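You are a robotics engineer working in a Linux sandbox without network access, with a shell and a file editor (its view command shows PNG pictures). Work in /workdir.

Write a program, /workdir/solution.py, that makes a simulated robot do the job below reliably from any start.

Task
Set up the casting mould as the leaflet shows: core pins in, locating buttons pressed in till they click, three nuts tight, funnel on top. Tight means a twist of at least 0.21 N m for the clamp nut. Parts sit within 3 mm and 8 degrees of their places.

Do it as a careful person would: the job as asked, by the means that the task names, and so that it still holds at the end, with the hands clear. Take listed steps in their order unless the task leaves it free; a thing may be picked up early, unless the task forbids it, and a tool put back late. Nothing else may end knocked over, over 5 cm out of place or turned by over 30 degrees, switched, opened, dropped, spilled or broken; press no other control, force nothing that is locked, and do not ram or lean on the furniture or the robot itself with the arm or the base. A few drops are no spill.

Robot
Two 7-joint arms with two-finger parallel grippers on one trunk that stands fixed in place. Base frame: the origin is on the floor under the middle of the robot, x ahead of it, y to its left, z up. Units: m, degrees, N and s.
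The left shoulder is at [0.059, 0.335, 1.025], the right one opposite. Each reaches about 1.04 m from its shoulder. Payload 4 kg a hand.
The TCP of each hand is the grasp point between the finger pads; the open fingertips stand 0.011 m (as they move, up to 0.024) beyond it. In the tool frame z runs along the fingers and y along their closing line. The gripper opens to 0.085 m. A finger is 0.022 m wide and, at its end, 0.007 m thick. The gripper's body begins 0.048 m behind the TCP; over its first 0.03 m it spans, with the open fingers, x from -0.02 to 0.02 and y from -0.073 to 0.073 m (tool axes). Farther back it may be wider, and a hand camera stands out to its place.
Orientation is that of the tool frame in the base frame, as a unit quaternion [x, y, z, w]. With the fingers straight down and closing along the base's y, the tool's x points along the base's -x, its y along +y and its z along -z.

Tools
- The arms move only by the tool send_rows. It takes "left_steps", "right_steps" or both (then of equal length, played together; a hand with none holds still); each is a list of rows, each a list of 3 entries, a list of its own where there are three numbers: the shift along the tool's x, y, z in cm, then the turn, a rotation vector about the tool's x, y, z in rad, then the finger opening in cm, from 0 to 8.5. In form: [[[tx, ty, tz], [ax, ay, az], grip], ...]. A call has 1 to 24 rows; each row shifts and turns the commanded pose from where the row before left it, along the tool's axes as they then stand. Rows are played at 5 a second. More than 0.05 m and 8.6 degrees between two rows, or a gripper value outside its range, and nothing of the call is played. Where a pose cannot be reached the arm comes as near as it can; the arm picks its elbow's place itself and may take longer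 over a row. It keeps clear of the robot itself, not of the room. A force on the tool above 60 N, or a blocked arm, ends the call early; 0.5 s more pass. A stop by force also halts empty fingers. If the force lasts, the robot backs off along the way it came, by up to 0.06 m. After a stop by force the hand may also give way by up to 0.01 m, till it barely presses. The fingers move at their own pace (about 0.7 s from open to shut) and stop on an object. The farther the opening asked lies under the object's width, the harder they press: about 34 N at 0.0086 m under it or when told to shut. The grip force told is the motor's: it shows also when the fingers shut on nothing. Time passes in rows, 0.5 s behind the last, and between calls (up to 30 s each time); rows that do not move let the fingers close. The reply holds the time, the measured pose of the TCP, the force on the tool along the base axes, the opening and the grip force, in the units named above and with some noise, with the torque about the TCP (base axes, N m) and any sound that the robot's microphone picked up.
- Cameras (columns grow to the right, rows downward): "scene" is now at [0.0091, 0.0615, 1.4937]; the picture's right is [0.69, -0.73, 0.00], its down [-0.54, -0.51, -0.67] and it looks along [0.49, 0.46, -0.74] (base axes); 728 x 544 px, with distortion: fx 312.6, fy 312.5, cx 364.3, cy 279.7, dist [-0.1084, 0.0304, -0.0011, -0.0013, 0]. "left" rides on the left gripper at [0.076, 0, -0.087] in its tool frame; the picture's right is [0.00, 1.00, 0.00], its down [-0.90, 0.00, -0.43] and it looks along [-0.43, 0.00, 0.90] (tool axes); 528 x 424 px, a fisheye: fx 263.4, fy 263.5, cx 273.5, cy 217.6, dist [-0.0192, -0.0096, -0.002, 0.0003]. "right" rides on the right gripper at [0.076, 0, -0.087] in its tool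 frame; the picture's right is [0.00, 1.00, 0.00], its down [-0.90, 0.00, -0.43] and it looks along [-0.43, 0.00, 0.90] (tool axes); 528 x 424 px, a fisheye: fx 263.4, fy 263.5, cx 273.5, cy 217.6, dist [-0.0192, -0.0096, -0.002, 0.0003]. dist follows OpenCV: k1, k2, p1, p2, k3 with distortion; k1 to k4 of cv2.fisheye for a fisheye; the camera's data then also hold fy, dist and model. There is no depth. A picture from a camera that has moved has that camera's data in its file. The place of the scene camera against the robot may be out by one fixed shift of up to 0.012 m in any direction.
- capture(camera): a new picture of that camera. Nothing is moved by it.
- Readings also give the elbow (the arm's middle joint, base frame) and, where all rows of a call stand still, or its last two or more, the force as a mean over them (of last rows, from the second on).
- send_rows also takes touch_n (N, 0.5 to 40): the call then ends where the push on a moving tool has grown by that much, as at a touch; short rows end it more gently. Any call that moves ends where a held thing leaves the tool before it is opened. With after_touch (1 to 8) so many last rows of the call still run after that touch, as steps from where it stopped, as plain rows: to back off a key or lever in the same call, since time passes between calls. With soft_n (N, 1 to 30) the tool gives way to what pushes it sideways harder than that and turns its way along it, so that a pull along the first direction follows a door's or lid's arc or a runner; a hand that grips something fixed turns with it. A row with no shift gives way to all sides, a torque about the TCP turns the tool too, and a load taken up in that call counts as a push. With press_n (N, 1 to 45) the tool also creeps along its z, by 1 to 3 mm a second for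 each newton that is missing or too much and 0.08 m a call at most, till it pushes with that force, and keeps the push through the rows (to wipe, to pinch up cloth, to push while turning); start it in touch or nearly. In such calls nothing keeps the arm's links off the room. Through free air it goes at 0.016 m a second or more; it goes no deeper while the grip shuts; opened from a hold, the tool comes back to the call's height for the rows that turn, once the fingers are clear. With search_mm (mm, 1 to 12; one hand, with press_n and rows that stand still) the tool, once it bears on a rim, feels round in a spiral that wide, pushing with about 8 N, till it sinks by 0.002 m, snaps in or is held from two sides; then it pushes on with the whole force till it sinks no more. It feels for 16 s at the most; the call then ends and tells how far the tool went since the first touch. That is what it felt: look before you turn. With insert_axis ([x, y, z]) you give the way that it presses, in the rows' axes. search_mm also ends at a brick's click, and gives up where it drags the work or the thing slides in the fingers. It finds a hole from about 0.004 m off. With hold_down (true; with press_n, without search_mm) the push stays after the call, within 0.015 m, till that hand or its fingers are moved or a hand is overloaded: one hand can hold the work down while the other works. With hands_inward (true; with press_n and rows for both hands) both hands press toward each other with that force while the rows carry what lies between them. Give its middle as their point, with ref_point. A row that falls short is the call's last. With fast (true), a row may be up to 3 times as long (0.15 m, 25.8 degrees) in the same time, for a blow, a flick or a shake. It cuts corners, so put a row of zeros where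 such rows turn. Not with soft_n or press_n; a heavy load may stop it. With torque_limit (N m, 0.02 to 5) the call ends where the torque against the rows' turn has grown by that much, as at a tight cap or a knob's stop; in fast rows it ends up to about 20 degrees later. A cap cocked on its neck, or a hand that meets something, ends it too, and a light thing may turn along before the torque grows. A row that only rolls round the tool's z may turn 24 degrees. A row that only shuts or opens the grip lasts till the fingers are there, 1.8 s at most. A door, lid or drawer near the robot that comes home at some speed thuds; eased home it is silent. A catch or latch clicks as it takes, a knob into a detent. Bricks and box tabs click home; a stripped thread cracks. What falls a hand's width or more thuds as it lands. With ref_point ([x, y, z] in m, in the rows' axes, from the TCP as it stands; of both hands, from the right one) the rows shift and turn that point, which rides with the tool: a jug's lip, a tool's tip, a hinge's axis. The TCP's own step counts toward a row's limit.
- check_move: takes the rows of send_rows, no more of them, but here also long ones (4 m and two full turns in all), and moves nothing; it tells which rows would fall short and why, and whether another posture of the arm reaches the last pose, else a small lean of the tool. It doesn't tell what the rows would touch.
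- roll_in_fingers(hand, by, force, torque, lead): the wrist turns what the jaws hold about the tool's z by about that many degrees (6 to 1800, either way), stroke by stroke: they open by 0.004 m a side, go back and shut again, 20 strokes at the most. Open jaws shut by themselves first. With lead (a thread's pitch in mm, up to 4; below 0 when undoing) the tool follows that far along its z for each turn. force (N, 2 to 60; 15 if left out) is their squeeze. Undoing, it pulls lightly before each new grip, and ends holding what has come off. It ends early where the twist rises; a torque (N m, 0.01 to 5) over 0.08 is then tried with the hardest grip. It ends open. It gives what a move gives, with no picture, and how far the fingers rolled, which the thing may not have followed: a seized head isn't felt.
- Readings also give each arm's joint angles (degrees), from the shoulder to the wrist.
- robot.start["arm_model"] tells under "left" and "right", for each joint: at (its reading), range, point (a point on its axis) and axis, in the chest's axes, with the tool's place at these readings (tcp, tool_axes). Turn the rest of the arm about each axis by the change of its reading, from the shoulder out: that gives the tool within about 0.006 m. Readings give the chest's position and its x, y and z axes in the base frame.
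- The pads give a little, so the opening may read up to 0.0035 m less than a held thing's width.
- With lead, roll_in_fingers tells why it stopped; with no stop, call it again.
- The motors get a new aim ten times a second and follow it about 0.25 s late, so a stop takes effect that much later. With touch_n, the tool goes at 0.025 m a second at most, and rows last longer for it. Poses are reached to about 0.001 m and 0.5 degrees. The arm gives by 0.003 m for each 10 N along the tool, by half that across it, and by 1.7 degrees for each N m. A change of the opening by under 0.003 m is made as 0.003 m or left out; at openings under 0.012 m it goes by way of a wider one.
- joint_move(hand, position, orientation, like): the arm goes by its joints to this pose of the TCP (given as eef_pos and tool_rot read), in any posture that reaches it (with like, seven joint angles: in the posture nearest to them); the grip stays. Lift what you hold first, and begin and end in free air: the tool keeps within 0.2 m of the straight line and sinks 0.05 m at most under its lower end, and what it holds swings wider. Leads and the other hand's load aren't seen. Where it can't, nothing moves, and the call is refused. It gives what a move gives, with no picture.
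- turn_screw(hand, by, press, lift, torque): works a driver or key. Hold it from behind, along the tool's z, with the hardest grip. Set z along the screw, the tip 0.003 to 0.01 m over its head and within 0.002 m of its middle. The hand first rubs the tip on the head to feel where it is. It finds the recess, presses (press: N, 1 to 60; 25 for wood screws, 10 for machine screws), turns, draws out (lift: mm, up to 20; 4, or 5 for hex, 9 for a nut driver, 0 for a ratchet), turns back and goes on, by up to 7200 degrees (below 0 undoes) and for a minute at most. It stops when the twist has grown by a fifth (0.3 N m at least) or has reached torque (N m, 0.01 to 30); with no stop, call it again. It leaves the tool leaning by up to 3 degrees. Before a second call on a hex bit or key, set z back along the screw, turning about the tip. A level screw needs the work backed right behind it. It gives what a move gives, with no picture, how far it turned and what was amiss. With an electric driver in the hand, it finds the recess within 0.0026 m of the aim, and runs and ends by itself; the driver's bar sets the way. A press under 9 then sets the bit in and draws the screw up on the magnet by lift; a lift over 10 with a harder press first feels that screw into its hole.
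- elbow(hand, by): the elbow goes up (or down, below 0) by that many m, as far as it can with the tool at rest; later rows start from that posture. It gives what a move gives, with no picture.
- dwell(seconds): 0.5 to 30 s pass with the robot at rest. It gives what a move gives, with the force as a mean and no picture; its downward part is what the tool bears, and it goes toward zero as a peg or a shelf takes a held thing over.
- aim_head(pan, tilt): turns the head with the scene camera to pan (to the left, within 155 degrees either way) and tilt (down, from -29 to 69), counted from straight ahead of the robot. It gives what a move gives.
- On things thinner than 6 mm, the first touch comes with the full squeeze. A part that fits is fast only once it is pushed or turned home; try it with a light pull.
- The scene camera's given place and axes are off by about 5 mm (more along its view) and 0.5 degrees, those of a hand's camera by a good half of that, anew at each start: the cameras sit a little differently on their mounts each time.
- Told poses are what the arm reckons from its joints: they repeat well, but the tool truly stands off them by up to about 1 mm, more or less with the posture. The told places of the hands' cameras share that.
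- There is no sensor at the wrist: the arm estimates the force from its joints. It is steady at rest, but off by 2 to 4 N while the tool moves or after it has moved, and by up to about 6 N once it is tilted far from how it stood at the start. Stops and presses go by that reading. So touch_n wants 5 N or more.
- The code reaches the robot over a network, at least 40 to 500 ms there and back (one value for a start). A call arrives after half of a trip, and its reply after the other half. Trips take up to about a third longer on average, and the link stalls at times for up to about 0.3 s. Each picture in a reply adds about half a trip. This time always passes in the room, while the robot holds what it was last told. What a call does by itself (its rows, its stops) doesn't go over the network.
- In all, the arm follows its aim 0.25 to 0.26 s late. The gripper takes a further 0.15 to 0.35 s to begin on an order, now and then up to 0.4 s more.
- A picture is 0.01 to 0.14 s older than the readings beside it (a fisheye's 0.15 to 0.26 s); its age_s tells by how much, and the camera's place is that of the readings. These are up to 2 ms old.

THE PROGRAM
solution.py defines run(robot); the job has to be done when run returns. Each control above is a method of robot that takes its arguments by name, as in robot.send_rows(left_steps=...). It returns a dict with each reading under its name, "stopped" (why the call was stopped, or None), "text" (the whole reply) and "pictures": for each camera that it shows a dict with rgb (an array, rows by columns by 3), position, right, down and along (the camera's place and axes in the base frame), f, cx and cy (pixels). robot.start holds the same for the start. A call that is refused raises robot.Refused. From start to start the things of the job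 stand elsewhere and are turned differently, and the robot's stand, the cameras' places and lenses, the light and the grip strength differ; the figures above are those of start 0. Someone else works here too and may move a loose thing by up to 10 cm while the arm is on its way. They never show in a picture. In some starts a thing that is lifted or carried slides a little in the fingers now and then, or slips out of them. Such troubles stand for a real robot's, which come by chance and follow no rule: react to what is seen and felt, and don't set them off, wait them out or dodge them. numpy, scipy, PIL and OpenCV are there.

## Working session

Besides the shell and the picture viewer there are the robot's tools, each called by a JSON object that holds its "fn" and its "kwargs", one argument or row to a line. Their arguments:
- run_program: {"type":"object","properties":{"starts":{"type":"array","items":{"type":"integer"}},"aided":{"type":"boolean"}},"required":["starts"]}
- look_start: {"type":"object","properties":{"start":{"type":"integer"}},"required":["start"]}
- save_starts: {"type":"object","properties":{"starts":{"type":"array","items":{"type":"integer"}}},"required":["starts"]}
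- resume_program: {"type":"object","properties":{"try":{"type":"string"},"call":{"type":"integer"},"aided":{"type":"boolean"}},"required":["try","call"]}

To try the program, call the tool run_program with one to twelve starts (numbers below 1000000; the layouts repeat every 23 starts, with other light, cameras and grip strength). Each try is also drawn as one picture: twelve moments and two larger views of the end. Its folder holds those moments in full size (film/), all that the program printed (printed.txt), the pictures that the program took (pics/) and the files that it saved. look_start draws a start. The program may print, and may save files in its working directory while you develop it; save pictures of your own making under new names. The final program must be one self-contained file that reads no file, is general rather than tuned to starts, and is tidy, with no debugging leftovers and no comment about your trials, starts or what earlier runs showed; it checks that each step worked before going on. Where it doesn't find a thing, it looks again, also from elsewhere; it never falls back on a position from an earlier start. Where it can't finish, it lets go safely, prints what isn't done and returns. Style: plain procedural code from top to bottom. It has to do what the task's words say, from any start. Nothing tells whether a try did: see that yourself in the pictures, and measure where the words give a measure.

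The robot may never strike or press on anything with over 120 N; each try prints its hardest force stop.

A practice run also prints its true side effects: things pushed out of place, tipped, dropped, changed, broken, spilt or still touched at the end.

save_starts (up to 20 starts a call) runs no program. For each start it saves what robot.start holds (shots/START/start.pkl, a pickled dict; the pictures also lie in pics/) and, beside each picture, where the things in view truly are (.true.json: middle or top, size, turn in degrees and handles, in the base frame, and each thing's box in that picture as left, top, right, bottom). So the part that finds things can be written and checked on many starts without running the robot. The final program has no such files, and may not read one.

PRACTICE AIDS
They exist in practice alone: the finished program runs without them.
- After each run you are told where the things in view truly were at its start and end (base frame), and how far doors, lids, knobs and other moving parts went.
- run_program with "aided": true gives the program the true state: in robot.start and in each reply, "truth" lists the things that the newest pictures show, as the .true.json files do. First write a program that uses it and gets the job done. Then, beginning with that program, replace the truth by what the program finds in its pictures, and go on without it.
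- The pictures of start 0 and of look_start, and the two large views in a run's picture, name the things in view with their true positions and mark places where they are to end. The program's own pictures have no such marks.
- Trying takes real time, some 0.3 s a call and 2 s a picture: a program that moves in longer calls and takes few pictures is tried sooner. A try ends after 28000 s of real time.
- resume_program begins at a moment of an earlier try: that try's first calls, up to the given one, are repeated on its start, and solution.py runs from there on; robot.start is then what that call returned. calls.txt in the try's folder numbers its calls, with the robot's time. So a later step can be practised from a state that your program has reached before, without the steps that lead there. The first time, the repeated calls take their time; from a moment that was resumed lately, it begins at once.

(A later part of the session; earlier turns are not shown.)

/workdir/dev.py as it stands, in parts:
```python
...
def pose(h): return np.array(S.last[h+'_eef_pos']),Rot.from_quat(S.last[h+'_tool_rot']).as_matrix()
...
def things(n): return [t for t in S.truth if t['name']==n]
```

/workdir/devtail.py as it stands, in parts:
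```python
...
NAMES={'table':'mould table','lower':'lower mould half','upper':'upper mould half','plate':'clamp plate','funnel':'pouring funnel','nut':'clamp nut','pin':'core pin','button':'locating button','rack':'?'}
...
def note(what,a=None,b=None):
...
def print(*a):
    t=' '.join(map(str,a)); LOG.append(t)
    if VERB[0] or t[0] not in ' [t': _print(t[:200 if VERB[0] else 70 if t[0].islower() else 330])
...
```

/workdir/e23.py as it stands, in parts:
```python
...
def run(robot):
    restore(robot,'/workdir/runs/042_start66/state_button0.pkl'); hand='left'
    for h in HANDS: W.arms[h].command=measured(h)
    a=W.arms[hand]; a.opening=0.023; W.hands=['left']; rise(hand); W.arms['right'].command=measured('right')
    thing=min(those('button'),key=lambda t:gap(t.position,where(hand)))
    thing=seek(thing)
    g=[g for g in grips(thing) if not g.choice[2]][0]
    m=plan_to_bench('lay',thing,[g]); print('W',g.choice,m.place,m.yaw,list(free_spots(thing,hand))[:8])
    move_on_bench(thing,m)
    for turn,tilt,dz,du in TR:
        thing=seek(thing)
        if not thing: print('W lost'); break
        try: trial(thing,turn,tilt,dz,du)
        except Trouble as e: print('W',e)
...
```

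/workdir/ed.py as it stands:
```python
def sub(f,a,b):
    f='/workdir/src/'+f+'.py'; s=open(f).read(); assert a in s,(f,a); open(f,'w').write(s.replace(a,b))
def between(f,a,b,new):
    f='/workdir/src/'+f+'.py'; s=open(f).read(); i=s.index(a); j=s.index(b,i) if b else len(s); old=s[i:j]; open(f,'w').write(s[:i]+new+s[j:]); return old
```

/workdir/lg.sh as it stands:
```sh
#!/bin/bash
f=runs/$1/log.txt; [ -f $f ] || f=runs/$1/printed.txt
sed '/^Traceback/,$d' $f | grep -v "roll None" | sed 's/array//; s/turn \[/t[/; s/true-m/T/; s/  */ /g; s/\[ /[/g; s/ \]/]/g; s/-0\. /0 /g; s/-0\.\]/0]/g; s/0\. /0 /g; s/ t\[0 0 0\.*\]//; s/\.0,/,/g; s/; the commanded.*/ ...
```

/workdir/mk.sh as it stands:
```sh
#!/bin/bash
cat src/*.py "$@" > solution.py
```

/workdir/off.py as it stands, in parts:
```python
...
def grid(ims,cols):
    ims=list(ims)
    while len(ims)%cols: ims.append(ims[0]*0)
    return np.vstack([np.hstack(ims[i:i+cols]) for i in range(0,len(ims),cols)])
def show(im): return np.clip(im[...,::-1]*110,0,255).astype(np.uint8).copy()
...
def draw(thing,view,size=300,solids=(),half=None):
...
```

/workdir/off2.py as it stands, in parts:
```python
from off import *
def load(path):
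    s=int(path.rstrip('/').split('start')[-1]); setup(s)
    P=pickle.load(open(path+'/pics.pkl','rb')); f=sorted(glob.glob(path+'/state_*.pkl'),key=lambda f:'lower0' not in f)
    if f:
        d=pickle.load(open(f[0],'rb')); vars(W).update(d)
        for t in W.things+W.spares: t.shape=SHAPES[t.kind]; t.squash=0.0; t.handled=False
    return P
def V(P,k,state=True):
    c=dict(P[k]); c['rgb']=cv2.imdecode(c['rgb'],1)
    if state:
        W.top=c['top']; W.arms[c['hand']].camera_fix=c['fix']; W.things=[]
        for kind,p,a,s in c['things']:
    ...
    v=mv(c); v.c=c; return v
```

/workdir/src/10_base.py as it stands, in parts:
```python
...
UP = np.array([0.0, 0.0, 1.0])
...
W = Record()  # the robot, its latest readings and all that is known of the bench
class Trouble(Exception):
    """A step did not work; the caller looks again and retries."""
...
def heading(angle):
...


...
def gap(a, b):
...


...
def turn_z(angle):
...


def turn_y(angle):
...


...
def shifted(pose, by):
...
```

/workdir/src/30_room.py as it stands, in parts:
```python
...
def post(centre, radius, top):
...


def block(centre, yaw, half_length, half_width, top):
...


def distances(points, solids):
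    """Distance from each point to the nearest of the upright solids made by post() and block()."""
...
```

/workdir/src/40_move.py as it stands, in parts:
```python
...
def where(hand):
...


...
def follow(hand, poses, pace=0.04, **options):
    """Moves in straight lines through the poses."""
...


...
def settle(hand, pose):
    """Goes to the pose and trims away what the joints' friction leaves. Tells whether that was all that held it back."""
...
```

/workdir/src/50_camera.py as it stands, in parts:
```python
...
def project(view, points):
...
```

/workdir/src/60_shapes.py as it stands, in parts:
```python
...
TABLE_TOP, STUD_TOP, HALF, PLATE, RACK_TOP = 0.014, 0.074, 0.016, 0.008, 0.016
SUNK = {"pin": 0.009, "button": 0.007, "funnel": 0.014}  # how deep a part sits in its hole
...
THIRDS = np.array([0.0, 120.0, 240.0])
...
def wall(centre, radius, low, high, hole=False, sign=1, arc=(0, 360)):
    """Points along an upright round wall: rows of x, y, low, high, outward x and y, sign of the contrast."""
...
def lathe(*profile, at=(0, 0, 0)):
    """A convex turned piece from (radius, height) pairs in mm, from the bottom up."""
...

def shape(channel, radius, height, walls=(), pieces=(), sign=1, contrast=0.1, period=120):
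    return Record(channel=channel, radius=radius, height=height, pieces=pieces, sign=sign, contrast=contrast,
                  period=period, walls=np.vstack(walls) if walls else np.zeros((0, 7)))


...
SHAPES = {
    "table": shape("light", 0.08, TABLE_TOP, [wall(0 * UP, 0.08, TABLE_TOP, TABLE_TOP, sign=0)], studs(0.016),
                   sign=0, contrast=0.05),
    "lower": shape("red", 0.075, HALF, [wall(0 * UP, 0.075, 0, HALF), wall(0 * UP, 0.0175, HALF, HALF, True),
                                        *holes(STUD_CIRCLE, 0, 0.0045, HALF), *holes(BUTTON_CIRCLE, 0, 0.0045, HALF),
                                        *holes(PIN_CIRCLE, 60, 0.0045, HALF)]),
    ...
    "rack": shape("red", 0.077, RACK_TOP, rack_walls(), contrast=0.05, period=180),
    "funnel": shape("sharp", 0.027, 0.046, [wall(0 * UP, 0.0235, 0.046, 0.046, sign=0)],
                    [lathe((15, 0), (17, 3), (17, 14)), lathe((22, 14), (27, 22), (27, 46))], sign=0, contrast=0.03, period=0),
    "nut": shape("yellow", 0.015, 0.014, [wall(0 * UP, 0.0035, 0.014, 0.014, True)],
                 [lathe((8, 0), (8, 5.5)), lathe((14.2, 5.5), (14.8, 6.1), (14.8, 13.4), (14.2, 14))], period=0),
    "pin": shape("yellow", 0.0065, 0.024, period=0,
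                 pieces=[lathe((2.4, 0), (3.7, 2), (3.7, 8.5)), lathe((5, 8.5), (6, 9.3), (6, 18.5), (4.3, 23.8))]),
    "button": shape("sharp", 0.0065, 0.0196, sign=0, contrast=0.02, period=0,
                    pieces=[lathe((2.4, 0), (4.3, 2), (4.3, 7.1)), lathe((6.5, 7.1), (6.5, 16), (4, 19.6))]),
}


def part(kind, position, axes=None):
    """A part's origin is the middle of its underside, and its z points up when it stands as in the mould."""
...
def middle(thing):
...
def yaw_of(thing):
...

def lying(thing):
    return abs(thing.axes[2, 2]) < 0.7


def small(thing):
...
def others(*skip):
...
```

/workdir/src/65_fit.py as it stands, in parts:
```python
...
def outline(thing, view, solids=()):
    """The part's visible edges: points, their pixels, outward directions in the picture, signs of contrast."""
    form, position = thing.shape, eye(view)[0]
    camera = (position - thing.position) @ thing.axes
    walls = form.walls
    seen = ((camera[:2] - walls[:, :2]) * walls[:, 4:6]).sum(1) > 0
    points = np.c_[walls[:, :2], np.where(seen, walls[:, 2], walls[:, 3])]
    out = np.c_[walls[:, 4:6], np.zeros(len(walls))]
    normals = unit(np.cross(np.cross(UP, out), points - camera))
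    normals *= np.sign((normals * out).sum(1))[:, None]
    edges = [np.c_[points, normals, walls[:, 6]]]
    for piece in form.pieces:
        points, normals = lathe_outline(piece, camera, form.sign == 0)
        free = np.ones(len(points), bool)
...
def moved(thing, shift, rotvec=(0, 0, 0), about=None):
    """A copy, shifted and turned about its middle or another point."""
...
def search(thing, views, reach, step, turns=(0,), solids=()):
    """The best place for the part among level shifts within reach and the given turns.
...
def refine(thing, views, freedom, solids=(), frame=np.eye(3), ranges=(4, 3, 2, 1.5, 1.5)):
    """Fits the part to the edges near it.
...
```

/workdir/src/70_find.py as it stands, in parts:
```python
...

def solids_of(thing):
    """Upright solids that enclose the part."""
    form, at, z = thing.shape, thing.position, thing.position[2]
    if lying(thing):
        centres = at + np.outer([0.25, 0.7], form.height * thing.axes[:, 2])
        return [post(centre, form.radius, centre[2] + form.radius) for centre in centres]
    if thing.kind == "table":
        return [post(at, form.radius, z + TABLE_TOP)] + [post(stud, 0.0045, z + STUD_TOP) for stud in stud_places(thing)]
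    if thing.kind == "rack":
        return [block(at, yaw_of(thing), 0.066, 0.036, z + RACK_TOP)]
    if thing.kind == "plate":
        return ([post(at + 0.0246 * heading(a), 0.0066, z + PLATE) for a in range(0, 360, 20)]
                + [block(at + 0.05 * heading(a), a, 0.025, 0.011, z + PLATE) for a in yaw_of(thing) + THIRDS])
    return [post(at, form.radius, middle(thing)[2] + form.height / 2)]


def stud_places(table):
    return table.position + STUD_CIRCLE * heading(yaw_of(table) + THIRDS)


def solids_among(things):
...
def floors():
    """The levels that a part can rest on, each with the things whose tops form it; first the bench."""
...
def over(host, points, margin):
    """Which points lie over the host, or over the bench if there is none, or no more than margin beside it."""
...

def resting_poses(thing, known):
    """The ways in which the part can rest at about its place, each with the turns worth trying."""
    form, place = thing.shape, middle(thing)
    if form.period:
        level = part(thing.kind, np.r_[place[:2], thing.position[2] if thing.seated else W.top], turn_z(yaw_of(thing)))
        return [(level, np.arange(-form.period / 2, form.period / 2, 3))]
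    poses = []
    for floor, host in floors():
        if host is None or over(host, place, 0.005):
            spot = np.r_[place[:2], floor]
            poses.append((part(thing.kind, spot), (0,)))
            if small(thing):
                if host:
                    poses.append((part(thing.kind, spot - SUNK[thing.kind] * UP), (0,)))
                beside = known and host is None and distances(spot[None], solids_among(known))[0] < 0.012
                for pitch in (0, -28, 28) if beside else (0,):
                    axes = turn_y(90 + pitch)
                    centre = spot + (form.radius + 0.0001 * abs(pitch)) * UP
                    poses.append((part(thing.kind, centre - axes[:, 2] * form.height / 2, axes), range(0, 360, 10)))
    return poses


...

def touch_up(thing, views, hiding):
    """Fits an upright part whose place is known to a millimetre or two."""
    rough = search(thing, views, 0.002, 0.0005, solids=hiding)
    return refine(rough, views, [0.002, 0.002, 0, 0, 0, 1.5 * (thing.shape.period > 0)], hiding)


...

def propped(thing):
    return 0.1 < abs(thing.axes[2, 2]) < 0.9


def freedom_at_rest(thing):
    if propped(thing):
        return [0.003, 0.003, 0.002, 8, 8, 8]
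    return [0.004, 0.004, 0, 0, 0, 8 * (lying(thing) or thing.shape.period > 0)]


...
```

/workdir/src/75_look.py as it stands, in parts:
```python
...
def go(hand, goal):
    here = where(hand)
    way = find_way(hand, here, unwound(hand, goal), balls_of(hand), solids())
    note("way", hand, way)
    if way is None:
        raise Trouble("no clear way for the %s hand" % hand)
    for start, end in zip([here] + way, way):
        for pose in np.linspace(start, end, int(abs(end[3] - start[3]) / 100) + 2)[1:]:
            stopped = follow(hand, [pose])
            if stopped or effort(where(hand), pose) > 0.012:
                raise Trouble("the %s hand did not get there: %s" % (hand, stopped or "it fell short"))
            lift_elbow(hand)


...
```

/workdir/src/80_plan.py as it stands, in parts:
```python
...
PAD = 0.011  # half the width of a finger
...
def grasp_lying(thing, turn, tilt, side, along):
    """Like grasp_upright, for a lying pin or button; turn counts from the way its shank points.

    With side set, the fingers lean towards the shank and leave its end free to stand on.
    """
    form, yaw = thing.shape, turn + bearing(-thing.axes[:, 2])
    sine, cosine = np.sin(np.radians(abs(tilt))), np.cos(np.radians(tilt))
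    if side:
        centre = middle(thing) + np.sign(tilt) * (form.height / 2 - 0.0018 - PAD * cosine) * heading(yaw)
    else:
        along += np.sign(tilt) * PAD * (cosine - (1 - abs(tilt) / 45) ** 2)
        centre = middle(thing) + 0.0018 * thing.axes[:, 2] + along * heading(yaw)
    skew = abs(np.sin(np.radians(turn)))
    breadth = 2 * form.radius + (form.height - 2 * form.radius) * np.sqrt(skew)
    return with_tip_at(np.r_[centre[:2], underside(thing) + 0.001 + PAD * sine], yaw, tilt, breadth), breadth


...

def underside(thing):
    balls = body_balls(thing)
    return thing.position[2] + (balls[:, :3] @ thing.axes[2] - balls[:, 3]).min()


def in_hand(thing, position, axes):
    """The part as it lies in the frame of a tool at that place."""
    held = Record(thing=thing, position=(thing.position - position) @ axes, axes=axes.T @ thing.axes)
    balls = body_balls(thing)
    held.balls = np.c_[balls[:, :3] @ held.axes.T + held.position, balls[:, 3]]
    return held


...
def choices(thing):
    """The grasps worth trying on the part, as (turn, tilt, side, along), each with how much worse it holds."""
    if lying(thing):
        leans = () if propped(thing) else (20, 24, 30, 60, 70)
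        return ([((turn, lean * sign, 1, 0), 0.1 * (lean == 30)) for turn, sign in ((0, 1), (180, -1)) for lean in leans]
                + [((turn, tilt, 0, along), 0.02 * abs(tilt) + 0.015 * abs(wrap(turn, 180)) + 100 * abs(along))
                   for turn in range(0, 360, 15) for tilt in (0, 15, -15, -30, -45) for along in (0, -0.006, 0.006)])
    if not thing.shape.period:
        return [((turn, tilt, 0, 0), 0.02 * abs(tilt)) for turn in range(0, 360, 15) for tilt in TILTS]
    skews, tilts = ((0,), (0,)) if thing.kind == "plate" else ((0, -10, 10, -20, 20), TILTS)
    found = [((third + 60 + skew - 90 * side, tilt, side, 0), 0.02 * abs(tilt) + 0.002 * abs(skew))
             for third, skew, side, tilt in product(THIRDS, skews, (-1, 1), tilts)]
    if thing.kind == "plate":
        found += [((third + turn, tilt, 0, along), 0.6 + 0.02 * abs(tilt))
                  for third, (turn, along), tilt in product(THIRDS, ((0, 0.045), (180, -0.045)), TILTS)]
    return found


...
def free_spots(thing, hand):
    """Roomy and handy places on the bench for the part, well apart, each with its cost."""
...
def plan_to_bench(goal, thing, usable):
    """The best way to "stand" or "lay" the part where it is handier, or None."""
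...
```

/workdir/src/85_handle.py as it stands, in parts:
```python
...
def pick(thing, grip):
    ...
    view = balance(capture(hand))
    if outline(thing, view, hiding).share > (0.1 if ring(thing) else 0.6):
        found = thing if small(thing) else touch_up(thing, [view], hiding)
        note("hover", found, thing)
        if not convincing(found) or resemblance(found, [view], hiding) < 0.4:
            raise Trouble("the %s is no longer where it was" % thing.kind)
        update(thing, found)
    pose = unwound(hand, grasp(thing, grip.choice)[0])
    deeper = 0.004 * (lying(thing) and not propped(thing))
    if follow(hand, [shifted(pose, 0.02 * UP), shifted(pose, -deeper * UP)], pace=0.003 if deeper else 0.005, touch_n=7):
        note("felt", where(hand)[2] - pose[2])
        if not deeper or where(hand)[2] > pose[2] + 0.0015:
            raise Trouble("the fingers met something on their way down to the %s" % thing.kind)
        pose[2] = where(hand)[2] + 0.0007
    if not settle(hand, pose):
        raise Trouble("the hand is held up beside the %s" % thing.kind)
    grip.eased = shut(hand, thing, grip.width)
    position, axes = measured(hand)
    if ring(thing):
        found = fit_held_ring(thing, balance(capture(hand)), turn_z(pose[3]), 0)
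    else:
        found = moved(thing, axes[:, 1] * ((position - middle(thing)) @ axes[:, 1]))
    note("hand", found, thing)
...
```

{"fn": "resume_program", "kwargs": {
  "try": "042_start66",
  "call": 263,
  "aided": true
}}

```text
start 66: the program ran to its end; ended at 855 s after 144 calls; force stops 0; side effects: none; picture: runs/047_start66/film.png
truly, at the start (base frame, m): mould table middle [0.619, -0.138, 0.907], turned -135.0 degrees; lower mould half middle [0.668, 0.053, 0.878], turned -115.0 degrees; core pin middle [0.512, 0.019, 0.882], turned -101.0 degrees; core pin middle [0.426, -0.111, 0.882], turned 17.0 degrees; core pin middle [0.46, -0.064, 0.888], turned -135.0 degrees; upper mould half middle [0.801, -0.065, 0.878], turned -150.0 degrees; clamp plate middle [0.787, 0.186, 0.874], turned 133.0 degrees; pouring funnel middle [0.629, -0.307, 0.893], turned -141.0 degrees; locating button middle [0.409, -0.062, 0.877], turned -177.0 degrees; locating button middle [0.47, -0.16, 0.877], turned -15.0 degrees; clamp nut middle [0.737, -0.414, 0.877], turned -45.0 degrees; clamp nut middle [0.721, -0.297, 0.877], turned -71.0 degrees; clamp nut middle [0.691, -0.375, 0.877], turned -136.0 degrees
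truly, at the end (base frame, m): mould table middle [0.619, -0.138, 0.907], turned -135.0 degrees; lower mould half middle [0.618, -0.138, 0.892], turned 105.0 degrees; core pin middle [0.593, -0.114, 0.903], turned -11.0 degrees; core pin middle [0.653, -0.129, 0.903], turned -133.0 degrees; core pin middle [0.608, -0.173, 0.903], turned -135.0 degrees; upper mould half middle [0.801, -0.065, 0.878], turned -150.0 degrees; clamp plate middle [0.787, 0.186, 0.874], turned 133.0 degrees; pouring funnel middle [0.629, -0.307, 0.893], turned -141.0 degrees; locating button middle [0.897, 0.11, 0.877], turned 36.0 degrees; locating button middle [0.61, 0.022, 0.876], turned -22.0 degrees; locating button middle [0.47, -0.16, 0.877], turned -15.0 degrees; clamp nut middle [0.737, -0.414, 0.877], turned -45.0 degrees; clamp nut middle [0.721, -0.297, 0.877], turned -71.0 degrees; clamp nut middle [0.691, -0.375, 0.877], turned -136.0 degrees; top drawer middle [0.723, -0.044, 0.738], slid to 0.0 (shut 0.0, open 0.445); second drawer middle [0.723, -0.044, 0.592], slid to 0.0 (shut 0.0, open 0.445)
truly, parts that move: top drawer slides from 0 (shut) to 445 (open) mm: 0 at the start, 0 to 0 on the way, 0 at the end; second drawer slides from 0 (shut) to 445 (open) mm: 0 at the start, 0 to 0 on the way, 0 at the end
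W (180, 0, 0, 0) (np.float64(0.5987102513404654), np.float64(0.02984049873604705), np.float64(0.8702886869196061)) 60 [(np.float64(0.5987102513404654), np.float64(0.02984049873604705), np.float64(0.8702886869196061)), (np.float64(0.6287102513404654), np.float64(0.07484049873604709), np.float64(0.8702886869196061)), (np.float64(0
W 24 0.7 0 felt -1.4 True [12.9 12.9 12.9 12.9 12.9 12.9]
W 24 1.2 0 felt -1.5 True [12.9 12.9 12.9 12.9 12.9 12.9]
W 24 1.7 0 felt -1.4 True [12.9 12.9 12.9 12.9 12.9 12.9]
W 24 2.2 0 felt -1.5 False [12.9 12.9 12.9 12.9 12.9 12.9]
W 24 2.7 0 felt -1.4 True [0. 0.]
W 24 3.2 0 felt -1.3 True [0. 0.]
```

```bash
cd /workdir && cat st.py; python3 - <<'EOF'
import glob,re,collections
D=collections.defaultdict(list)
for f in sorted(glob.glob('runs/03[3-9]_*/log.txt')+glob.glob('runs/042_*/log.txt')):
    L=open(f).read().split('\n'); k=None
    for i,l in enumerate(L):
        m=re.search(r' over (\w+)',l)
        if m and m[1] in('pin','button','nut','funnel'):
            for l2 in L[i+1:i+4]:
                m2=re.search(r' down (-?[\d.]+)',l2)
                if m2: D[m[1]].append((float(m2[1]),f.split('/')[1])); break
for k,v in D.items():
    v.sort(); import numpy as np
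    print(k,len(v),np.percentile([x for x,_ in v],[5,25,50,75,95]),v[:4],v[-6:])
F=[float(x) for f in glob.glob('runs/042_*/log.txt')+glob.glob('runs/039_*/log.txt') for x in re.findall(r'felt (-?[\d.]+)',open(f).read())]
print(len(F),np.percentile(F,[0,5,25,50,75,95,100]))
print(sum(len(re.findall(r"plan button.*'stand'.*\[(0|180), -?\d+, 1",open(f).read())) for f in glob.glob('runs/042_*/log.txt')+glob.glob('runs/039_*/log.txt')))
print(collections.Counter(x for f in glob.glob('runs/042_*/log.txt')+glob.glob('runs/039_*/log.txt') for x in re.findall(r"plan (button|pin).*\('(stand|lay)', '\w+', \[[\d.]+, (-?[\d.]+), ([\d.]+)",open(f).read())))
EOF
```

```text
import re,glob,sys,numpy as np
def vec(l,key): 
    m=re.search(key+r' \[([^\]]*)\]',l); return np.array(m.group(1).split(),float) if m else None
rows={}
for f in sorted(sum([glob.glob('runs/%s*/log.txt'%r) for r in sys.argv[1:]],[])):
    cur=None
    for l in open(f):
        w=l.split()
        if len(w)<3: continue
        if w[1]=='plan':
            cur=None
            if "'seat'" in l and w[2] in('pin','button','nut','funnel'):
                cur=dict(kind=w[2],score=float(w[3]),downs=[],run=f[5:-8],p=w[0],yaw=float(re.search(r"', \[([-0-9.]*)",l).group(1))); rows.setdefault(w[2],[]).append(cur)
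        elif cur:
            if w[1]=='hand': cur['T']=vec(l,'true-m')
            if w[1]=='mould' and 'M' not in cur: cur['M']=vec(l,'true-m')
            if w[1]=='down': cur['downs'].append(float(w[2]))
            if w[1]=='sits': cur=None
for k,r in rows.items():
    r=[c for c in r if c['downs'] and c.get('T') is not None]
    ah=np.array([c['T'][:2]@[np.cos(np.radians(c['yaw'])),np.sin(np.radians(c['yaw']))] for c in r])
    print(k,len(r),'ahead mean %.2f sd %.2f max %.1f'%(ah.mean(),ah.std(),abs(ah).max()),'first down',np.round([c['downs'][0] for c in r],1).tolist())
    for c,a in zip(r,ah):
        if len(c['downs'])>1: print('    ',c['run'],c['p'],c['score'],'%.1f'%a,c['M'],c['downs'])
pin 61 [-0.5 -0.3 -0.2  0.   3.3] [(-0.8, '039_start46'), (-0.7, '039_start55'), (-0.7, '039_start61'), (-0.5, '039_start61')] [(0.6, '042_start66'), (0.8, '039_start64'), (3.3, '042_start53'), (6.2, '042_start59'), (6.7, '039_start51'), (7.0, '042_start62')]
button 66 [-0.075  0.9    1.1    1.375  6.6  ] [(-0.4, '039_start57'), (-0.2, '039_start46'), (-0.1, '039_start51'), (-0.1, '042_start52')] [(6.1, '039_start61'), (6.6, '039_start61'), (6.6, '039_start61'), (6.7, '039_start61'), (6.8, '039_start55'), (6.8, '039_start61')]
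nut 47 [6.39 7.   7.3  7.55 7.9 ] [(5.9, '039_start61'), (6.3, '042_start56'), (6.3, '042_start62'), (6.6, '042_start58')] [(7.7, '042_start67'), (7.8, '042_start62'), (7.9, '039_start61'), (7.9, '039_start61'), (10.8, '039_start55'), (20.1, '042_start50')]
funnel 15 [-0.36 -0.15 -0.1   0.    0.82] [(-0.5, '042_start65'), (-0.3, '039_start57'), (-0.2, '042_start50'), (-0.2, '042_start53')] [(0.0, '039_start51'), (0.0, '039_start61'), (0.0, '039_start64'), (0.1, '039_start55'), (0.1, '042_start67'), (2.5, '042_start62')]
47 [-1.7  -1.5  -1.25 -1.1  -0.5   0.17  0.8 ]
0
Counter({('button', 'stand', '24.0', '1.0'): 37, ('button', 'lay', '0.0', '0.0'): 32, ('button', 'stand', '30.0', '1.0'): 11, ('button', 'stand', '-60.0', '1.0'): 11, ('button', 'lay', '-15.0', '0.0'): 3, ('button', 'lay', '-45.0', '0.0'): 2, ('pin', 'stand', '24.0', '1.0'): 2, ('button', 'lay', '-30.0', '0.0'): 1, ('pin', 'stand', '30.0', '0.0'): 1, ('pin', 'lay', '0.0', '0.0'): 1})
```

```bash
cd /workdir && python3 - <<'EOF'
s=open('e23.py').read()
s=s.replace("""    m=plan_to_bench('lay',thing,[g]); print('W',g.choice,m.place,m.yaw,list(free_spots(thing,hand))[:8])
""","""    m=plan_to_bench('lay',thing,[g]); m.yaw=YAW; m.place=PLACE
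""")
s=s[:s.index('TR=')]+"""YAW=140; PLACE=(0.575,0.05,0.8703)
TR=[(180,-66,0.2,0),(180,-66,2.7,0),(180,-66,3.7,0),(180,-66,4.7,0),(0,24,2.7,1),(0,24,3.2,1),(0,24,3.2,2),(0,24,3.7,2),(0,30,2.2,0),(0,24,0,0)]
"""
open('e23.py','w').write(s)
EOF
./mk.sh devtail.py e23.py
```

```text
(no output)
```

{"fn": "resume_program", "kwargs": {
  "try": "042_start66",
  "call": 263,
  "aided": true
}}

```text
start 66: the program ran to its end; ended at 965 s after 198 calls; force stops 0; side effects: none; picture: runs/048_start66/film.png
truly, at the start (base frame, m): mould table middle [0.619, -0.138, 0.907], turned -135.0 degrees; lower mould half middle [0.668, 0.053, 0.878], turned -115.0 degrees; core pin middle [0.512, 0.019, 0.882], turned -101.0 degrees; core pin middle [0.426, -0.111, 0.882], turned 17.0 degrees; core pin middle [0.46, -0.064, 0.888], turned -135.0 degrees; upper mould half middle [0.801, -0.065, 0.878], turned -150.0 degrees; clamp plate middle [0.787, 0.186, 0.874], turned 133.0 degrees; pouring funnel middle [0.629, -0.307, 0.893], turned -141.0 degrees; locating button middle [0.409, -0.062, 0.877], turned -177.0 degrees; locating button middle [0.47, -0.16, 0.877], turned -15.0 degrees; clamp nut middle [0.737, -0.414, 0.877], turned -45.0 degrees; clamp nut middle [0.721, -0.297, 0.877], turned -71.0 degrees; clamp nut middle [0.691, -0.375, 0.877], turned -136.0 degrees
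truly, at the end (base frame, m): mould table middle [0.619, -0.138, 0.907], turned -135.0 degrees; lower mould half middle [0.618, -0.138, 0.892], turned 105.0 degrees; core pin middle [0.593, -0.114, 0.903], turned -11.0 degrees; core pin middle [0.653, -0.129, 0.903], turned -133.0 degrees; core pin middle [0.608, -0.173, 0.903], turned -135.0 degrees; upper mould half middle [0.801, -0.065, 0.878], turned -150.0 degrees; clamp plate middle [0.787, 0.186, 0.874], turned 133.0 degrees; pouring funnel middle [0.629, -0.307, 0.893], turned -141.0 degrees; locating button middle [0.573, 0.048, 0.876], turned -132.0 degrees; locating button middle [0.47, -0.16, 0.877], turned -15.0 degrees; clamp nut middle [0.737, -0.414, 0.877], turned -45.0 degrees; clamp nut middle [0.721, -0.297, 0.877], turned -71.0 degrees; clamp nut middle [0.691, -0.375, 0.877], turned -136.0 degrees; top drawer middle [0.723, -0.044, 0.738], slid to 0.0 (shut 0.0, open 0.445); second drawer middle [0.723, -0.044, 0.592], slid to 0.0 (shut 0.0, open 0.445); fan setting middle [0.305, -0.517, 0.807], turned -135.0 degrees
truly, parts that move: top drawer slides from 0 (shut) to 445 (open) mm: 0 at the start, 0 to 0 on the way, 0 at the end; second drawer slides from 0 (shut) to 445 (open) mm: 0 at the start, 0 to 0 on the way, 0 at the end
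W no clear way for the left hand
W -66 2.7 0 felt -1.3 True [12.9 12.9 12.9 12.9 12.9 12.9]
W no clear way for the left hand
W no clear way for the left hand
W 24 2.7 1 felt -1.6 True [12.9 12.9 12.9 12.9 12.9 12.9]
W 24 3.2 1 felt -1.4 True [12.9 12.9 12.9 12.9 12.9 12.9]
W 24 3.2 2 felt -1.4 True [12.9 12.9 12.9 12.9 12.9 12.9]
W 24 3.7 2 felt -1.3 True [12.9 12.9 12.9 12.9 12.9 12.9]
W 30 2.2 0 felt -1.2 True [12.9 12.9 12.9 12.9 12.9 12.9]
W 24 0 0 felt -1.4 True [12.9 12.9 12.9 12.9 12.9 12.9]
```

```bash
cd /workdir && cat > p_.py <<'EOF'
from ed import *
between('85_handle','    deeper = 0.004 * (lying','    if not settle(hand, pose):','''    deepest = shifted(pose, -0.004 * UP) if lying(thing) and not propped(thing) else pose
    stopped = follow(hand, [shifted(pose, 0.02 * UP), deepest], pace=0.003 if lying(thing) else 0.005, touch_n=7)
    if deepest is not pose and where(hand)[2] < pose[2] + 0.002:
        follow(hand, [deepest], pace=0.002)  # a lying part is held best with the fingertips just off the bench
        note("felt", where(hand)[2] - pose[2])
        pose[2] = where(hand)[2] + 0.0003
    elif stopped:
        raise Trouble("the fingers met something on their way down to the %s" % thing.kind)
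''')
sub('80_plan','form.height / 2 - 0.0018 - PAD * cosine','form.height / 2 - 0.0008 - PAD * cosine')
sub('80_plan','leans = () if propped(thing) else (20, 24, 30, 60, 70)','leans = () if propped(thing) else (24, 30, 60, 66)')
sub('80_plan','0.1 * (lean == 30))','0.15 * (lean in (30, 60)))')
sub('75_look','stopped = follow(hand, [pose])','stopped = follow(hand, [pose], pace=0.015 if W.arms[hand].held else 0.04)')
EOF
python3 p_.py; ./lg.sh 042_start63 "321" | grep -v elbow | head -40; cat off.py; ./lg.sh 042_start67 | grep -B6 -A6 "no loose" | grep -v elbow
```

```text
 ! 321 None stopped in row 4 (right hand): the held thing left the tool
button 2: the button slipped out of the fingers
button 2: no loose button was where it had been seen
 p66 plan button 0.47 [681.3 -413.9 876.5] L-51 ('lay', 'right', [255, 0, 0, 0.006], 200, '2.3') T [-0.3 -0.1 0.5] yaw -135.0 tilt 90 t=610
 p67 hover button 0.47 [0 0 0.] T [-0.3 -0.1 0.5] yaw -135.0 tilt 90 
 p67 trim [0.8 -0.1 2.2] [0.2 0.8 -0.3]
 p67 hand button 0.47 [-0.6 1.4 0.] T [0.3 -1.4 0.5] yaw -135.0 tilt 90 w20.8
 p67 way r 674 -415 915 y204 t-0 > 644 -473 915 y200 t0 t=629.1
 p69 plan button 0.44 [653.8 -466.2 876.5] L-49 ('stand', 'right', [180, -60, 1, 0.0], 100, '0.3') T [0.2 0.2 0.5] yaw -138.0 tilt 90 t=645
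 p70 hover button 0.44 [0 0 0.] T [0.2 0.2 0.5] yaw -138.0 tilt 90 
 p70 hand button 0.44 [0.1 0.1 0.] T [0.1 0.2 0.5] yaw -138.0 tilt 90 w13.2
 p70 way r 642 -452 913 y131 t-60 > 593 -488 918 y100 t30 t=659.1
 p72 plan button 0.46 [590.6 -472.3 879.8] ('seat', 'right', [30, 0, 0, 0.0], 150, '0.2') T [0.4 0.3 0.2] yaw -170.0 t=675
 p73 hover button 0.46 [0 0 0.] T [0.4 0.3 0.2] yaw -170.0 
 p73 hand button 0.46 [-0.1 0.2 0] T [0.5 0.1 0.2] yaw -170.0 w12.8
 p73 way r 590 -472 924 y30 t0 > 441 -569 978 y150 t0 > 356 -515 948 y150 t0 t=690.0
 p74 mould lower 0.69 [-0.6 -0.9 0.] t[0 0 -0.3] T [0.7 0.9 0.] yaw -60.0 
 p74 over button 0.46 [0.2 0.5 13.2] t[-0.1 0 90.9] 
 p74 down 1.3 [([0.1, 1.5, 1.6])]
 ! 432 snap stopped in row 4 (right hand): touch
 p75 sits button 0.46 [-0.5 0 0.] T [0.8 0.1 0.2] yaw -49.0 
[saved button2 at t=714.60]
button 3: no loose button was where it had been seen
button 3: no loose button was where it had been seen
import pickle,glob,time,sys
exec(''.join(open(f).read() for f in sorted(glob.glob('/workdir/src/*.py'))))
def setup(start):
    d=pickle.load(open(f'/workdir/shots/{start%23}/start.pkl','rb'))
    W.__dict__.clear(); W.robot=Record(start=d); W.now=dict(d); W.arms={h:read_arm(h) for h in HANDS}
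def true(P,name):
    out={}
    for c in P:
        for t in c.get('truth') or []:
            if t['name']==name: out[tuple(t['centre'])]=t
    return list(out.values())
def mv(c): return balance(make_view(c,c['hand'],c['tool'],c['width']))
def grid(ims,cols):
    ims=list(ims)
    while len(ims)%cols: ims.append(ims[0]*0)
    return np.vstack([np.hstack(ims[i:i+cols]) for i in range(0,len(ims),cols)])
def show(im): return np.clip(im[...,::-1]*110,0,255).astype(np.uint8).copy()
np.set_printoptions(suppress=True,linewidth=200,precision=2)
NAMES={'table':'mould table','lower':'lower mould half','upper':'upper mould half','plate':'clamp plate','funnel':'pouring funnel','nut':'clamp nut','pin':'core pin','button':'locating button'}
def tpart(kind,t,top=0.87):
    c=np.array(t['centre'])
    if t['tilt']>45:
        ax=turn_z(t["yaw"]+180)@turn_y(90); return part(kind,np.r_[c[:2],top+0.0065]-ax[:,2]*SHAPES[kind].height/2,ax)
    return part(kind,np.r_[c[:2],top+t['foot_top_z'][0]-0.87],turn_z(t['yaw']+90))
def draw(thing,view,size=300,solids=(),half=None):
    e=outline(thing,view,solids); c=project(view,middle(thing)); 
    if not len(e.pixels): return np.zeros((size,size,3),np.uint8)
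    half=half or np.abs(e.pixels-c).max()*1.15+5; k=size/2/half
    M=np.array([[k,0,size/2-k*c[0]],[0,k,size/2-k*c[1]]])
    im=cv2.warpAffine(show(view.rgb),M,(size,size),flags=cv2.INTER_CUBIC)
    for p in e.pixels@M[:,:2].T+M[:,2]:
        if 0<=p[0]<size-1 and 0<=p[1]<size-1: im[int(round(p[1])),int(round(p[0]))]=(0,255,0)
    cv2.putText(im,'%.2f'%thing.score,(3,14),0,0.5,(0,255,255))
    return im
def loadrun(path,last=True):
    s=int(path.rstrip('/').split('start')[-1]); setup(s)
    P=pickle.load(open(path+'/pics.pkl','rb')); W.top=P[-1]['top']; W.bench=None; W.things=[]
    W.middle=np.array(true(P,'lower mould half')[0]['centre'])
    f=glob.glob(path+'/state_a.pkl')
    if f:
        d=pickle.load(open(f[0],'rb')); W.bench=d['bench']; W.things=d['things']; W.hands=d['hands']
        for t in W.things: t.shape=SHAPES[t.kind]; t.squash=0.0; t.handled=False
    for c in P:
        if c['fix'] is not None: W.arms[c['hand']].camera_fix=c['fix']
    if glob.glob(path+'/cal.pkl'):
        W.top,f=pickle.load(open(path+'/cal.pkl','rb'))
        for h in f: W.arms[h].camera_fix=f[h]
    V=[mv(c) for c in P]
    for v,c in zip(V,P): v.tag=c['tag']; v.c=c
    return P,V
 p61 sits button 0.40 [-0.5 -0.5 1.] T [0.9 -0.5 -0.5] yaw 30.0 
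[saved button2 at t=813.30]
button 3: no loose button was where it had been seen
 p79 plan button 0.43 [562.3 -266.2 876.2] L-149 ('lay', 'right', [0, 0, 0, 0.0], 320, '0.9') T [0.7 1.2 0.8] yaw -149.0 tilt 90 t=1003
 p80 hover button 0.43 [0 0 0.] T [0.7 1.2 0.8] yaw -149.0 tilt 90 
 p80 trim [-0.1 -0.1 -2.2] [-0.9 0.1 -1.]
 p80 hand button 0.43 [0 0.1 0.] T [0.7 1.1 0.8] yaw -149.0 tilt 90 w13.0
 p80 way r 563 -265 913 y211 t0 > 490 -176 915 y320 t0 t=1027.2
```

```bash
cd /workdir && cat > t_y.py <<'EOF'
from off2 import *
P=load('runs/042_start63')
for k in range(53,len(P)):
    c=P[k]; T=[(np.array(t['centre']),t['tilt']) for t in c['truth'] or [] if t['name']=='locating button' and t['centre'][2]<0.89]
    if k<70 or k%3==0: print(k,c['tag'][-40:],c['hand'][0],(c['pose']*[1e3,1e3,1e3,1,1]).round(),[(tuple((t[0]*1000).round().astype(int).tolist()),t[1]) for t in T])
ims=[]
for k in (54,55,56,57):
    v=V(P,k); im=show(v.rgb); p=project(v,np.array([0.255,-0.49,0.88])); cv2.circle(im,tuple(p.astype(int).tolist()),18,(0,255,0),1); ims.append(im)
cv2.imwrite('v/a.png',grid(ims,2))
EOF
python3 t_y.py
```

```text
53 install/install/move_on_bench/pick r [ 251. -494.  932.  211.   24.] [((241, -498, 877), 90), ((681, -414, 877), 90)]
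54 fetch/seek/look_around/look r [ 188. -530. 1040.  210.    0.] [((255, -490, 880), 180), ((681, -414, 877), 90)]
55 fetch/seek/look_around/look r [ 262. -514. 1044.  165.   30.] [((255, -490, 880), 180), ((681, -414, 877), 90)]
56 seek/confirm/look_at/look r [ 238. -374.  914.  165.   20.] [((255, -490, 880), 180), ((681, -414, 877), 90)]
57 seek/confirm/look_at/look r [ 268. -445.  941.  225.   40.] [((255, -490, 880), 180), ((681, -414, 877), 90)]
58 install/fetch/scan/look r [ 720. -316. 1029.  285.   45.] [((255, -490, 880), 180), ((681, -414, 877), 90)]
59 install/fetch/scan/look r [ 532. -353. 1048.  270.   30.] [((255, -490, 880), 180), ((681, -414, 877), 90)]
60 install/fetch/scan/look r [ 318. -352. 1048.  270.   30.] [((255, -490, 880), 180), ((681, -414, 877), 90)]
61 install/fetch/scan/look r [ 312. -610. 1054.   30.   15.] [((255, -490, 880), 180), ((681, -414, 877), 90)]
62 install/fetch/scan/look r [ 531. -613. 1055.  105.   15.] [((255, -490, 880), 180), ((681, -414, 877), 90)]
63 install/fetch/scan/look r [ 718. -516. 1026.  105.  -20.] [((255, -490, 880), 180), ((681, -414, 877), 90)]
64 install/fetch/scan/look r [ 310. -811. 1055.    0.   15.] [((255, -490, 880), 180), ((681, -414, 877), 90)]
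65 seek/confirm/look_at/look r [ 755. -394.  915.   15.   30.] [((255, -490, 880), 180), ((681, -414, 877), 90)]
66 seek/confirm/look_at/look r [ 660. -338.  915.  105.   30.] [((255, -490, 880), 180), ((681, -414, 877), 90)]
67 install/install/move_on_bench/pick r [ 675. -415.  933.  204.    0.] [((255, -490, 880), 180), ((681, -414, 877), 90)]
68 seek/confirm/look_at/look r [ 574. -491.  912.  195.   30.] [((255, -490, 880), 180), ((654, -466, 877), 90)]
69 seek/confirm/look_at/look r [ 629. -396.  912.  105.   30.] [((255, -490, 880), 180), ((654, -466, 877), 90)]
72 seek/confirm/look_at/look r [ 666. -452.  916.   15.   30.] [((255, -490, 880), 180), ((591, -472, 880), 0)]
75 install/find_in_seat/look_at/look r [ 284. -476.  925.  150.   20.] [((255, -490, 880), 180)]
78 install/fetch/scan/look r [ 283. -383. 1051.  150.    0.] [((255, -490, 880), 180)]
81 install/fetch/scan/look r [ 651. -634. 1025.  195.  -20.] [((255, -490, 880), 180)]
84 seek/confirm/look_at/look r [ 287. -424.  977.  225.   30.] [((255, -490, 880), 180)]
87 seek/confirm/look_at/look r [ 177. -527.  913.  195.   30.] [((255, -490, 880), 180)]
90 install/fetch/scan/look r [ 527. -397. 1056.  300.   15.] [((255, -490, 880), 180)]
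93 install/fetch/scan/look r [ 529. -612. 1055.   90.   15.] [((255, -490, 880), 180)]
```

View /workdir/v/a.png

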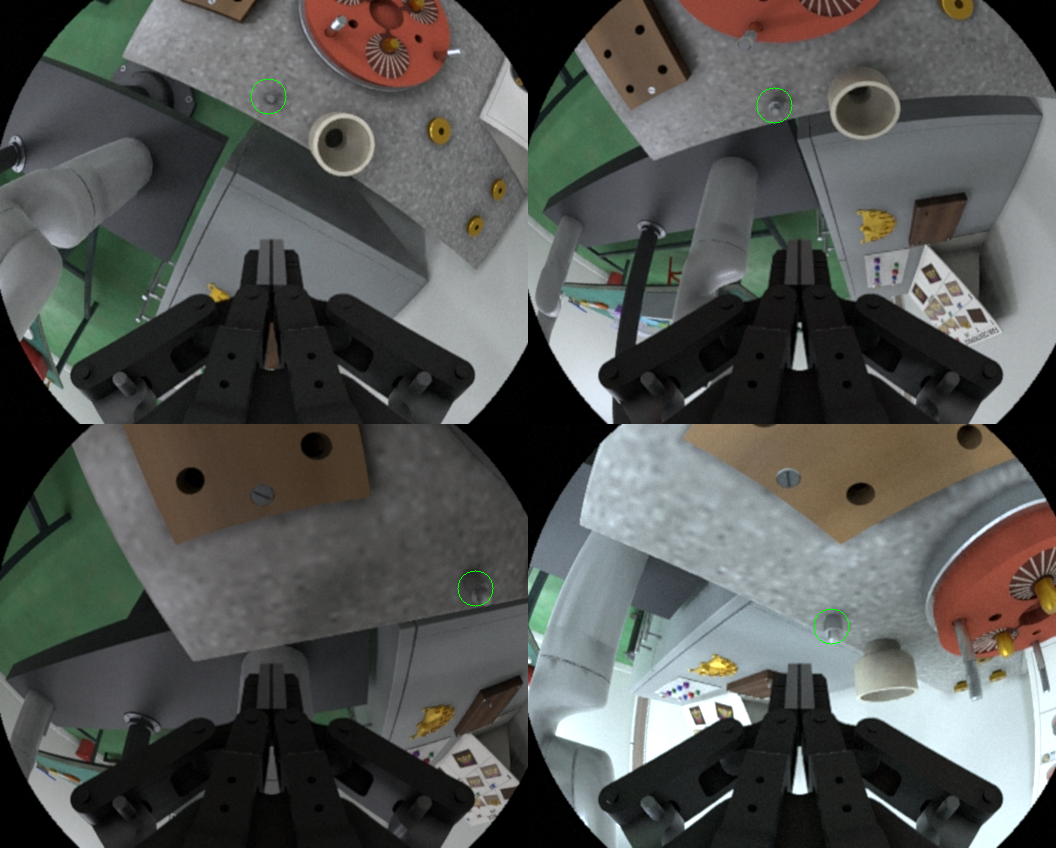

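```bash
cd /workdir && cat > p_.py <<'EOF'
from ed import *
# shapes
sub('60_shapes','''def shape(channel, radius, height, walls=(), pieces=(), sign=1, contrast=0.1, period=120):
    return Record(channel=channel, radius=radius, height=height, pieces=pieces, sign=sign, contrast=contrast,
                  period=period, walls=np.vstack(walls) if walls else np.zeros((0, 7)))
''','''def shape(channel, radius, height, walls=(), pieces=(), sign=1, contrast=0.1, period=120, rests=()):
    """A turned part has no period; rests are the pitches at which it can lie when it does not stand."""
    hull = np.array([[radius, 0], [radius, height]]) if period else np.vstack([piece.profile for piece in pieces])
    return Record(channel=channel, radius=radius, height=height, pieces=pieces, sign=sign, contrast=contrast,
                  period=period, rests=rests, hull=hull, walls=np.vstack(walls) if walls else np.zeros((0, 7)))
''')
between('60_shapes','    "funnel": shape(','}\n','''    "funnel": shape("sharp", 0.027, 0.046, [wall(0 * UP, 0.0235, 0.046, 0.046, sign=0)],
                    [lathe((15, 0), (17, 3), (17, 14)), lathe((22, 14), (27, 22), (27, 46))],
                    sign=0, contrast=0.03, period=0, rests=(62, 90, 180)),
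    "nut": shape("yellow", 0.015, 0.014, [wall(0 * UP, 0.0035, 0.014, 0.014, True)],
                 [lathe((8, 0), (8, 5.5)), lathe((14.2, 5.5), (14.8, 6.1), (14.8, 13.4), (14.2, 14))],
                 period=0, rests=(42, 90, 180)),
    "pin": shape("yellow", 0.0065, 0.024, period=0, rests=(90, 180),
                 pieces=[lathe((2.4, 0), (3.7, 2), (3.7, 8.5)), lathe((5, 8.5), (6, 9.3), (6, 18.5), (4.3, 23.8))]),
    "button": shape("sharp", 0.0065, 0.0196, sign=0, contrast=0.02, period=0, rests=(90, 180),
                    pieces=[lathe((2.4, 0), (4.3, 2), (4.3, 7.1)), lathe((6.5, 7.1), (6.5, 16), (4, 19.6))]),
''')
sub('60_shapes','''def lying(thing):
    return abs(thing.axes[2, 2]) < 0.7
''','''def pitch_of(thing):
    return np.degrees(np.arccos(np.clip(thing.axes[2, 2], -1, 1)))


def lying(thing):
    """Whether a turned part is on its side or on its head."""
    return not thing.shape.period and pitch_of(thing) > 25


def inverted(thing):
    return pitch_of(thing) > 155


def propped(thing):
    """Whether the part leans on something."""
    return min(abs(pitch_of(thing) - pitch) for pitch in (0, *thing.shape.rests)) > 4


def reach_of(thing, way):
    """The level of the part's highest (way 1) or lowest (way -1) point."""
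    radius, height = thing.shape.hull.T
    return thing.position[2] + way * (way * height * thing.axes[2, 2] + radius * np.hypot(*thing.axes[2, :2])).max()


def underside(thing):
    return reach_of(thing, -1)


def waist(thing):
    """The middle of a turned part's widest stretch."""
    radius, height = thing.shape.hull.T
    return thing.position + height[radius == radius.max()].mean() * thing.axes[:, 2]
''')
between('80_plan','def underside(thing):','def in_hand','')
between('70_find','def propped(thing):','def freedom_at_rest','')
sub('65_fit','''    walls = form.walls
''','''    walls = form.walls[form.walls[:, 3] < camera[2]]
''')
# finding
between('70_find','def solids_of(thing):','def stud_places','''def solids_of(thing):
    """Upright solids that enclose the part."""
    form, at, top = thing.shape, thing.position, reach_of(thing, 1)
    if lying(thing):
        return [post(centre, form.radius, top) for centre in at + np.outer([0.25, 0.7], form.height * thing.axes[:, 2])]
    if thing.kind == "table":
        return [post(at, form.radius, top)] + [post(stud, 0.0045, at[2] + STUD_TOP) for stud in stud_places(thing)]
    if thing.kind == "rack":
        return [block(at, yaw_of(thing), 0.066, 0.036, top)]
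    if thing.kind == "plate":
        return ([post(at + 0.0246 * heading(a), 0.0066, top) for a in range(0, 360, 20)]
                + [block(at + 0.05 * heading(a), a, 0.025, 0.011, top) for a in yaw_of(thing) + THIRDS])
    return [post(at, form.radius, top)]


''')
between('70_find','def resting_poses','def touch_up','''def resting(kind, place, pitch):
    """A part at that pitch, with its middle over the place and its lowest point on it."""
    thing = part(kind, place, turn_y(pitch))
    return moved(thing, place - np.r_[middle(thing)[:2], underside(thing)])


def resting_poses(thing, known):
    """The ways in which the part can rest at about its place, each with the turns worth trying."""
    form, place = thing.shape, middle(thing)
    if form.period:
        level = part(thing.kind, np.r_[place[:2], thing.position[2] if thing.seated else W.top], turn_z(yaw_of(thing)))
        return [(level, np.arange(-form.period / 2, form.period / 2, 3))]
    poses = []
    for floor, host in floors():
        if host is None or over(host, place, 0.005):
            spot = np.r_[place[:2], floor]
            if small(thing) and host:
                poses.append((part(thing.kind, spot - SUNK[thing.kind] * UP), (0,)))
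            beside = known and host is None and distances(spot[None], solids_among(known))[0] < form.radius + 0.006
            for pitch in (0, *form.rests, *((62, 118) if small(thing) else (20, 160)) * bool(beside)):
                poses.append((resting(thing.kind, spot, pitch), range(0, 360, 10) if pitch % 180 else (0,)))
    return poses


def fit(thing, views, reach, known):
    """Fits a part at rest to the pictures, from a rough place. Its lead tells by how much other poses fit worse."""
    hiding, step = solids_among(known), max(reach / 12, 0.0006 if small(thing) else 0.001)
    trials = [search(pose, views, reach, step, (turn,), hiding) for pose, turns in resting_poses(thing, known) for turn in turns]
    for trial in trials:
        trial.score -= 0.04 * (propped(trial) or inverted(trial) or (lying(trial) and not small(trial)))
    best = max(trials, key=lambda trial: trial.score)
    rivals = [trial.score for trial in trials if trial.axes[:, 2] @ best.axes[:, 2] < 0.5]
    found = refine(best, views, freedom_at_rest(best), hiding)
    found.lead = best.score - max(rivals + [0])
    return found


''')
sub('70_find','8 * (lying(thing) or thing.shape.period > 0)]','8 * (lying(thing) or thing.shape.period > 0)]')
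EOF
python3 p_.py; cat > t_y.py <<'EOF'
from off2 import *
import sys
P=load('runs/042_start56')
seen=0
for k in range(94,len(P)):
    c=P[k]; T=[t for t in c['truth'] or [] if t['name']=='clamp nut' and t['centre'][0]>0.8]
    if T and 'confirm' in c['tag'] and seen<6: seen+=1; print(k,c['tag'][-40:],T[0]['centre'],T[0]['tilt'],T[0]['yaw'])
EOF
python3 t_y.py
```

```text
96 seek/confirm/look_at/look [0.837, -0.364, 0.879] 171 -86.0
100 seek/confirm/look_at/look [0.837, -0.364, 0.879] 171 -86.0
101 seek/confirm/look_at/look [0.837, -0.364, 0.879] 171 -86.0
124 seek/confirm/look_at/look [0.837, -0.364, 0.879] 171 -86.0
125 seek/confirm/look_at/look [0.837, -0.364, 0.879] 171 -86.0
```

```bash
cd /workdir && cat > t_z.py <<'EOF'
from off2 import *
import sys,collections
names={v:k for k,v in NAMES.items()}
res=collections.Counter(); ims=[]; t0=time.time()
for run in sys.argv[1:]:
    P=load(run); groups=[]
    for k,c in enumerate(P):
        if 'confirm/look_at' in c['tag']:
            last=c['things'][-1]
            if groups and groups[-1][-1]==k-1 and P[k-1]['things'][-1][0]==last[0] and np.allclose(P[k-1]['things'][-1][1],last[1]): groups[-1].append(k)
            else: groups.append([k])
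    for g in groups[:40]:
        kind=P[g[0]]['things'][-1][0]
        if SHAPES[kind].period: continue
        views=[V(P,k) for k in g]; thing=W.things[-1]
        T=[t for t in P[g[-1]]['truth'] or [] if t['name']==NAMES[kind] and gap(t['centre'],middle(thing))<0.012]
        if not T: continue
        f=fit(thing,views,0.006 if small(thing) else 0.012,others(thing)); t=T[0]
        ok=abs(pitch_of(f)-t['tilt'])<15
        res[kind,round(t['tilt']/30)*30,bool(ok),bool(f.lead>0.06)]+=1
        if not ok or (t['tilt']>100):
            print(run,g,kind,'true',t['tilt'],'got %.0f s%.2f lead %.2f'%(pitch_of(f),f.score,f.lead),(np.array(t['centre'])-middle(f))*1000)
            if len(ims)<16: ims+=[draw(f,v,200) for v in views[:2]]
print(sorted(res.items()),time.time()-t0)
if ims: cv2.imwrite('v/%s.png'%sys.argv[1][-2:],grid(ims,4))
EOF
(python3 t_z.py runs/042_start56 runs/042_start5[0238] runs/042_start59 > v/o1.txt 2>&1 &  python3 t_z.py runs/042_start63 runs/042_start6[25678] > v/o2.txt 2>&1; wait); cat v/o1.txt v/o2.txt
```

```text
runs/042_start56 [124] nut true 171 got 0 s0.70 lead 0.07 [-0.41  0.6   2.1 ]
runs/042_start56 [125] nut true 171 got 0 s0.70 lead 0.08 [-0.52  0.33  2.1 ]
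runs/042_start52 [52, 53] button true 90 got 0 s0.22 lead 0.02 [-3.36  3.49 -2.8 ]
[(('button', 0, True, True), 18), (('button', 90, False, False), 1), (('button', 90, True, True), 26), (('funnel', 0, True, True), 5), (('nut', 0, True, False), 1), (('nut', 0, True, True), 17), (('nut', 180, False, True), 2), (('pin', 0, True, False), 1), (('pin', 0, True, True), 18), (('pin', 90, True, True), 2)] 26.6422700881958
runs/042_start66 [58, 59] button true 90 got 0 s0.22 lead 0.02 [ 1.49 -2.1  -3.09]
[(('button', 0, True, True), 16), (('button', 90, False, False), 1), (('button', 90, True, False), 2), (('button', 90, True, True), 30), (('funnel', 0, True, True), 4), (('nut', 0, True, False), 1), (('nut', 0, True, True), 11), (('pin', 0, True, True), 18)] 26.086987018585205
```

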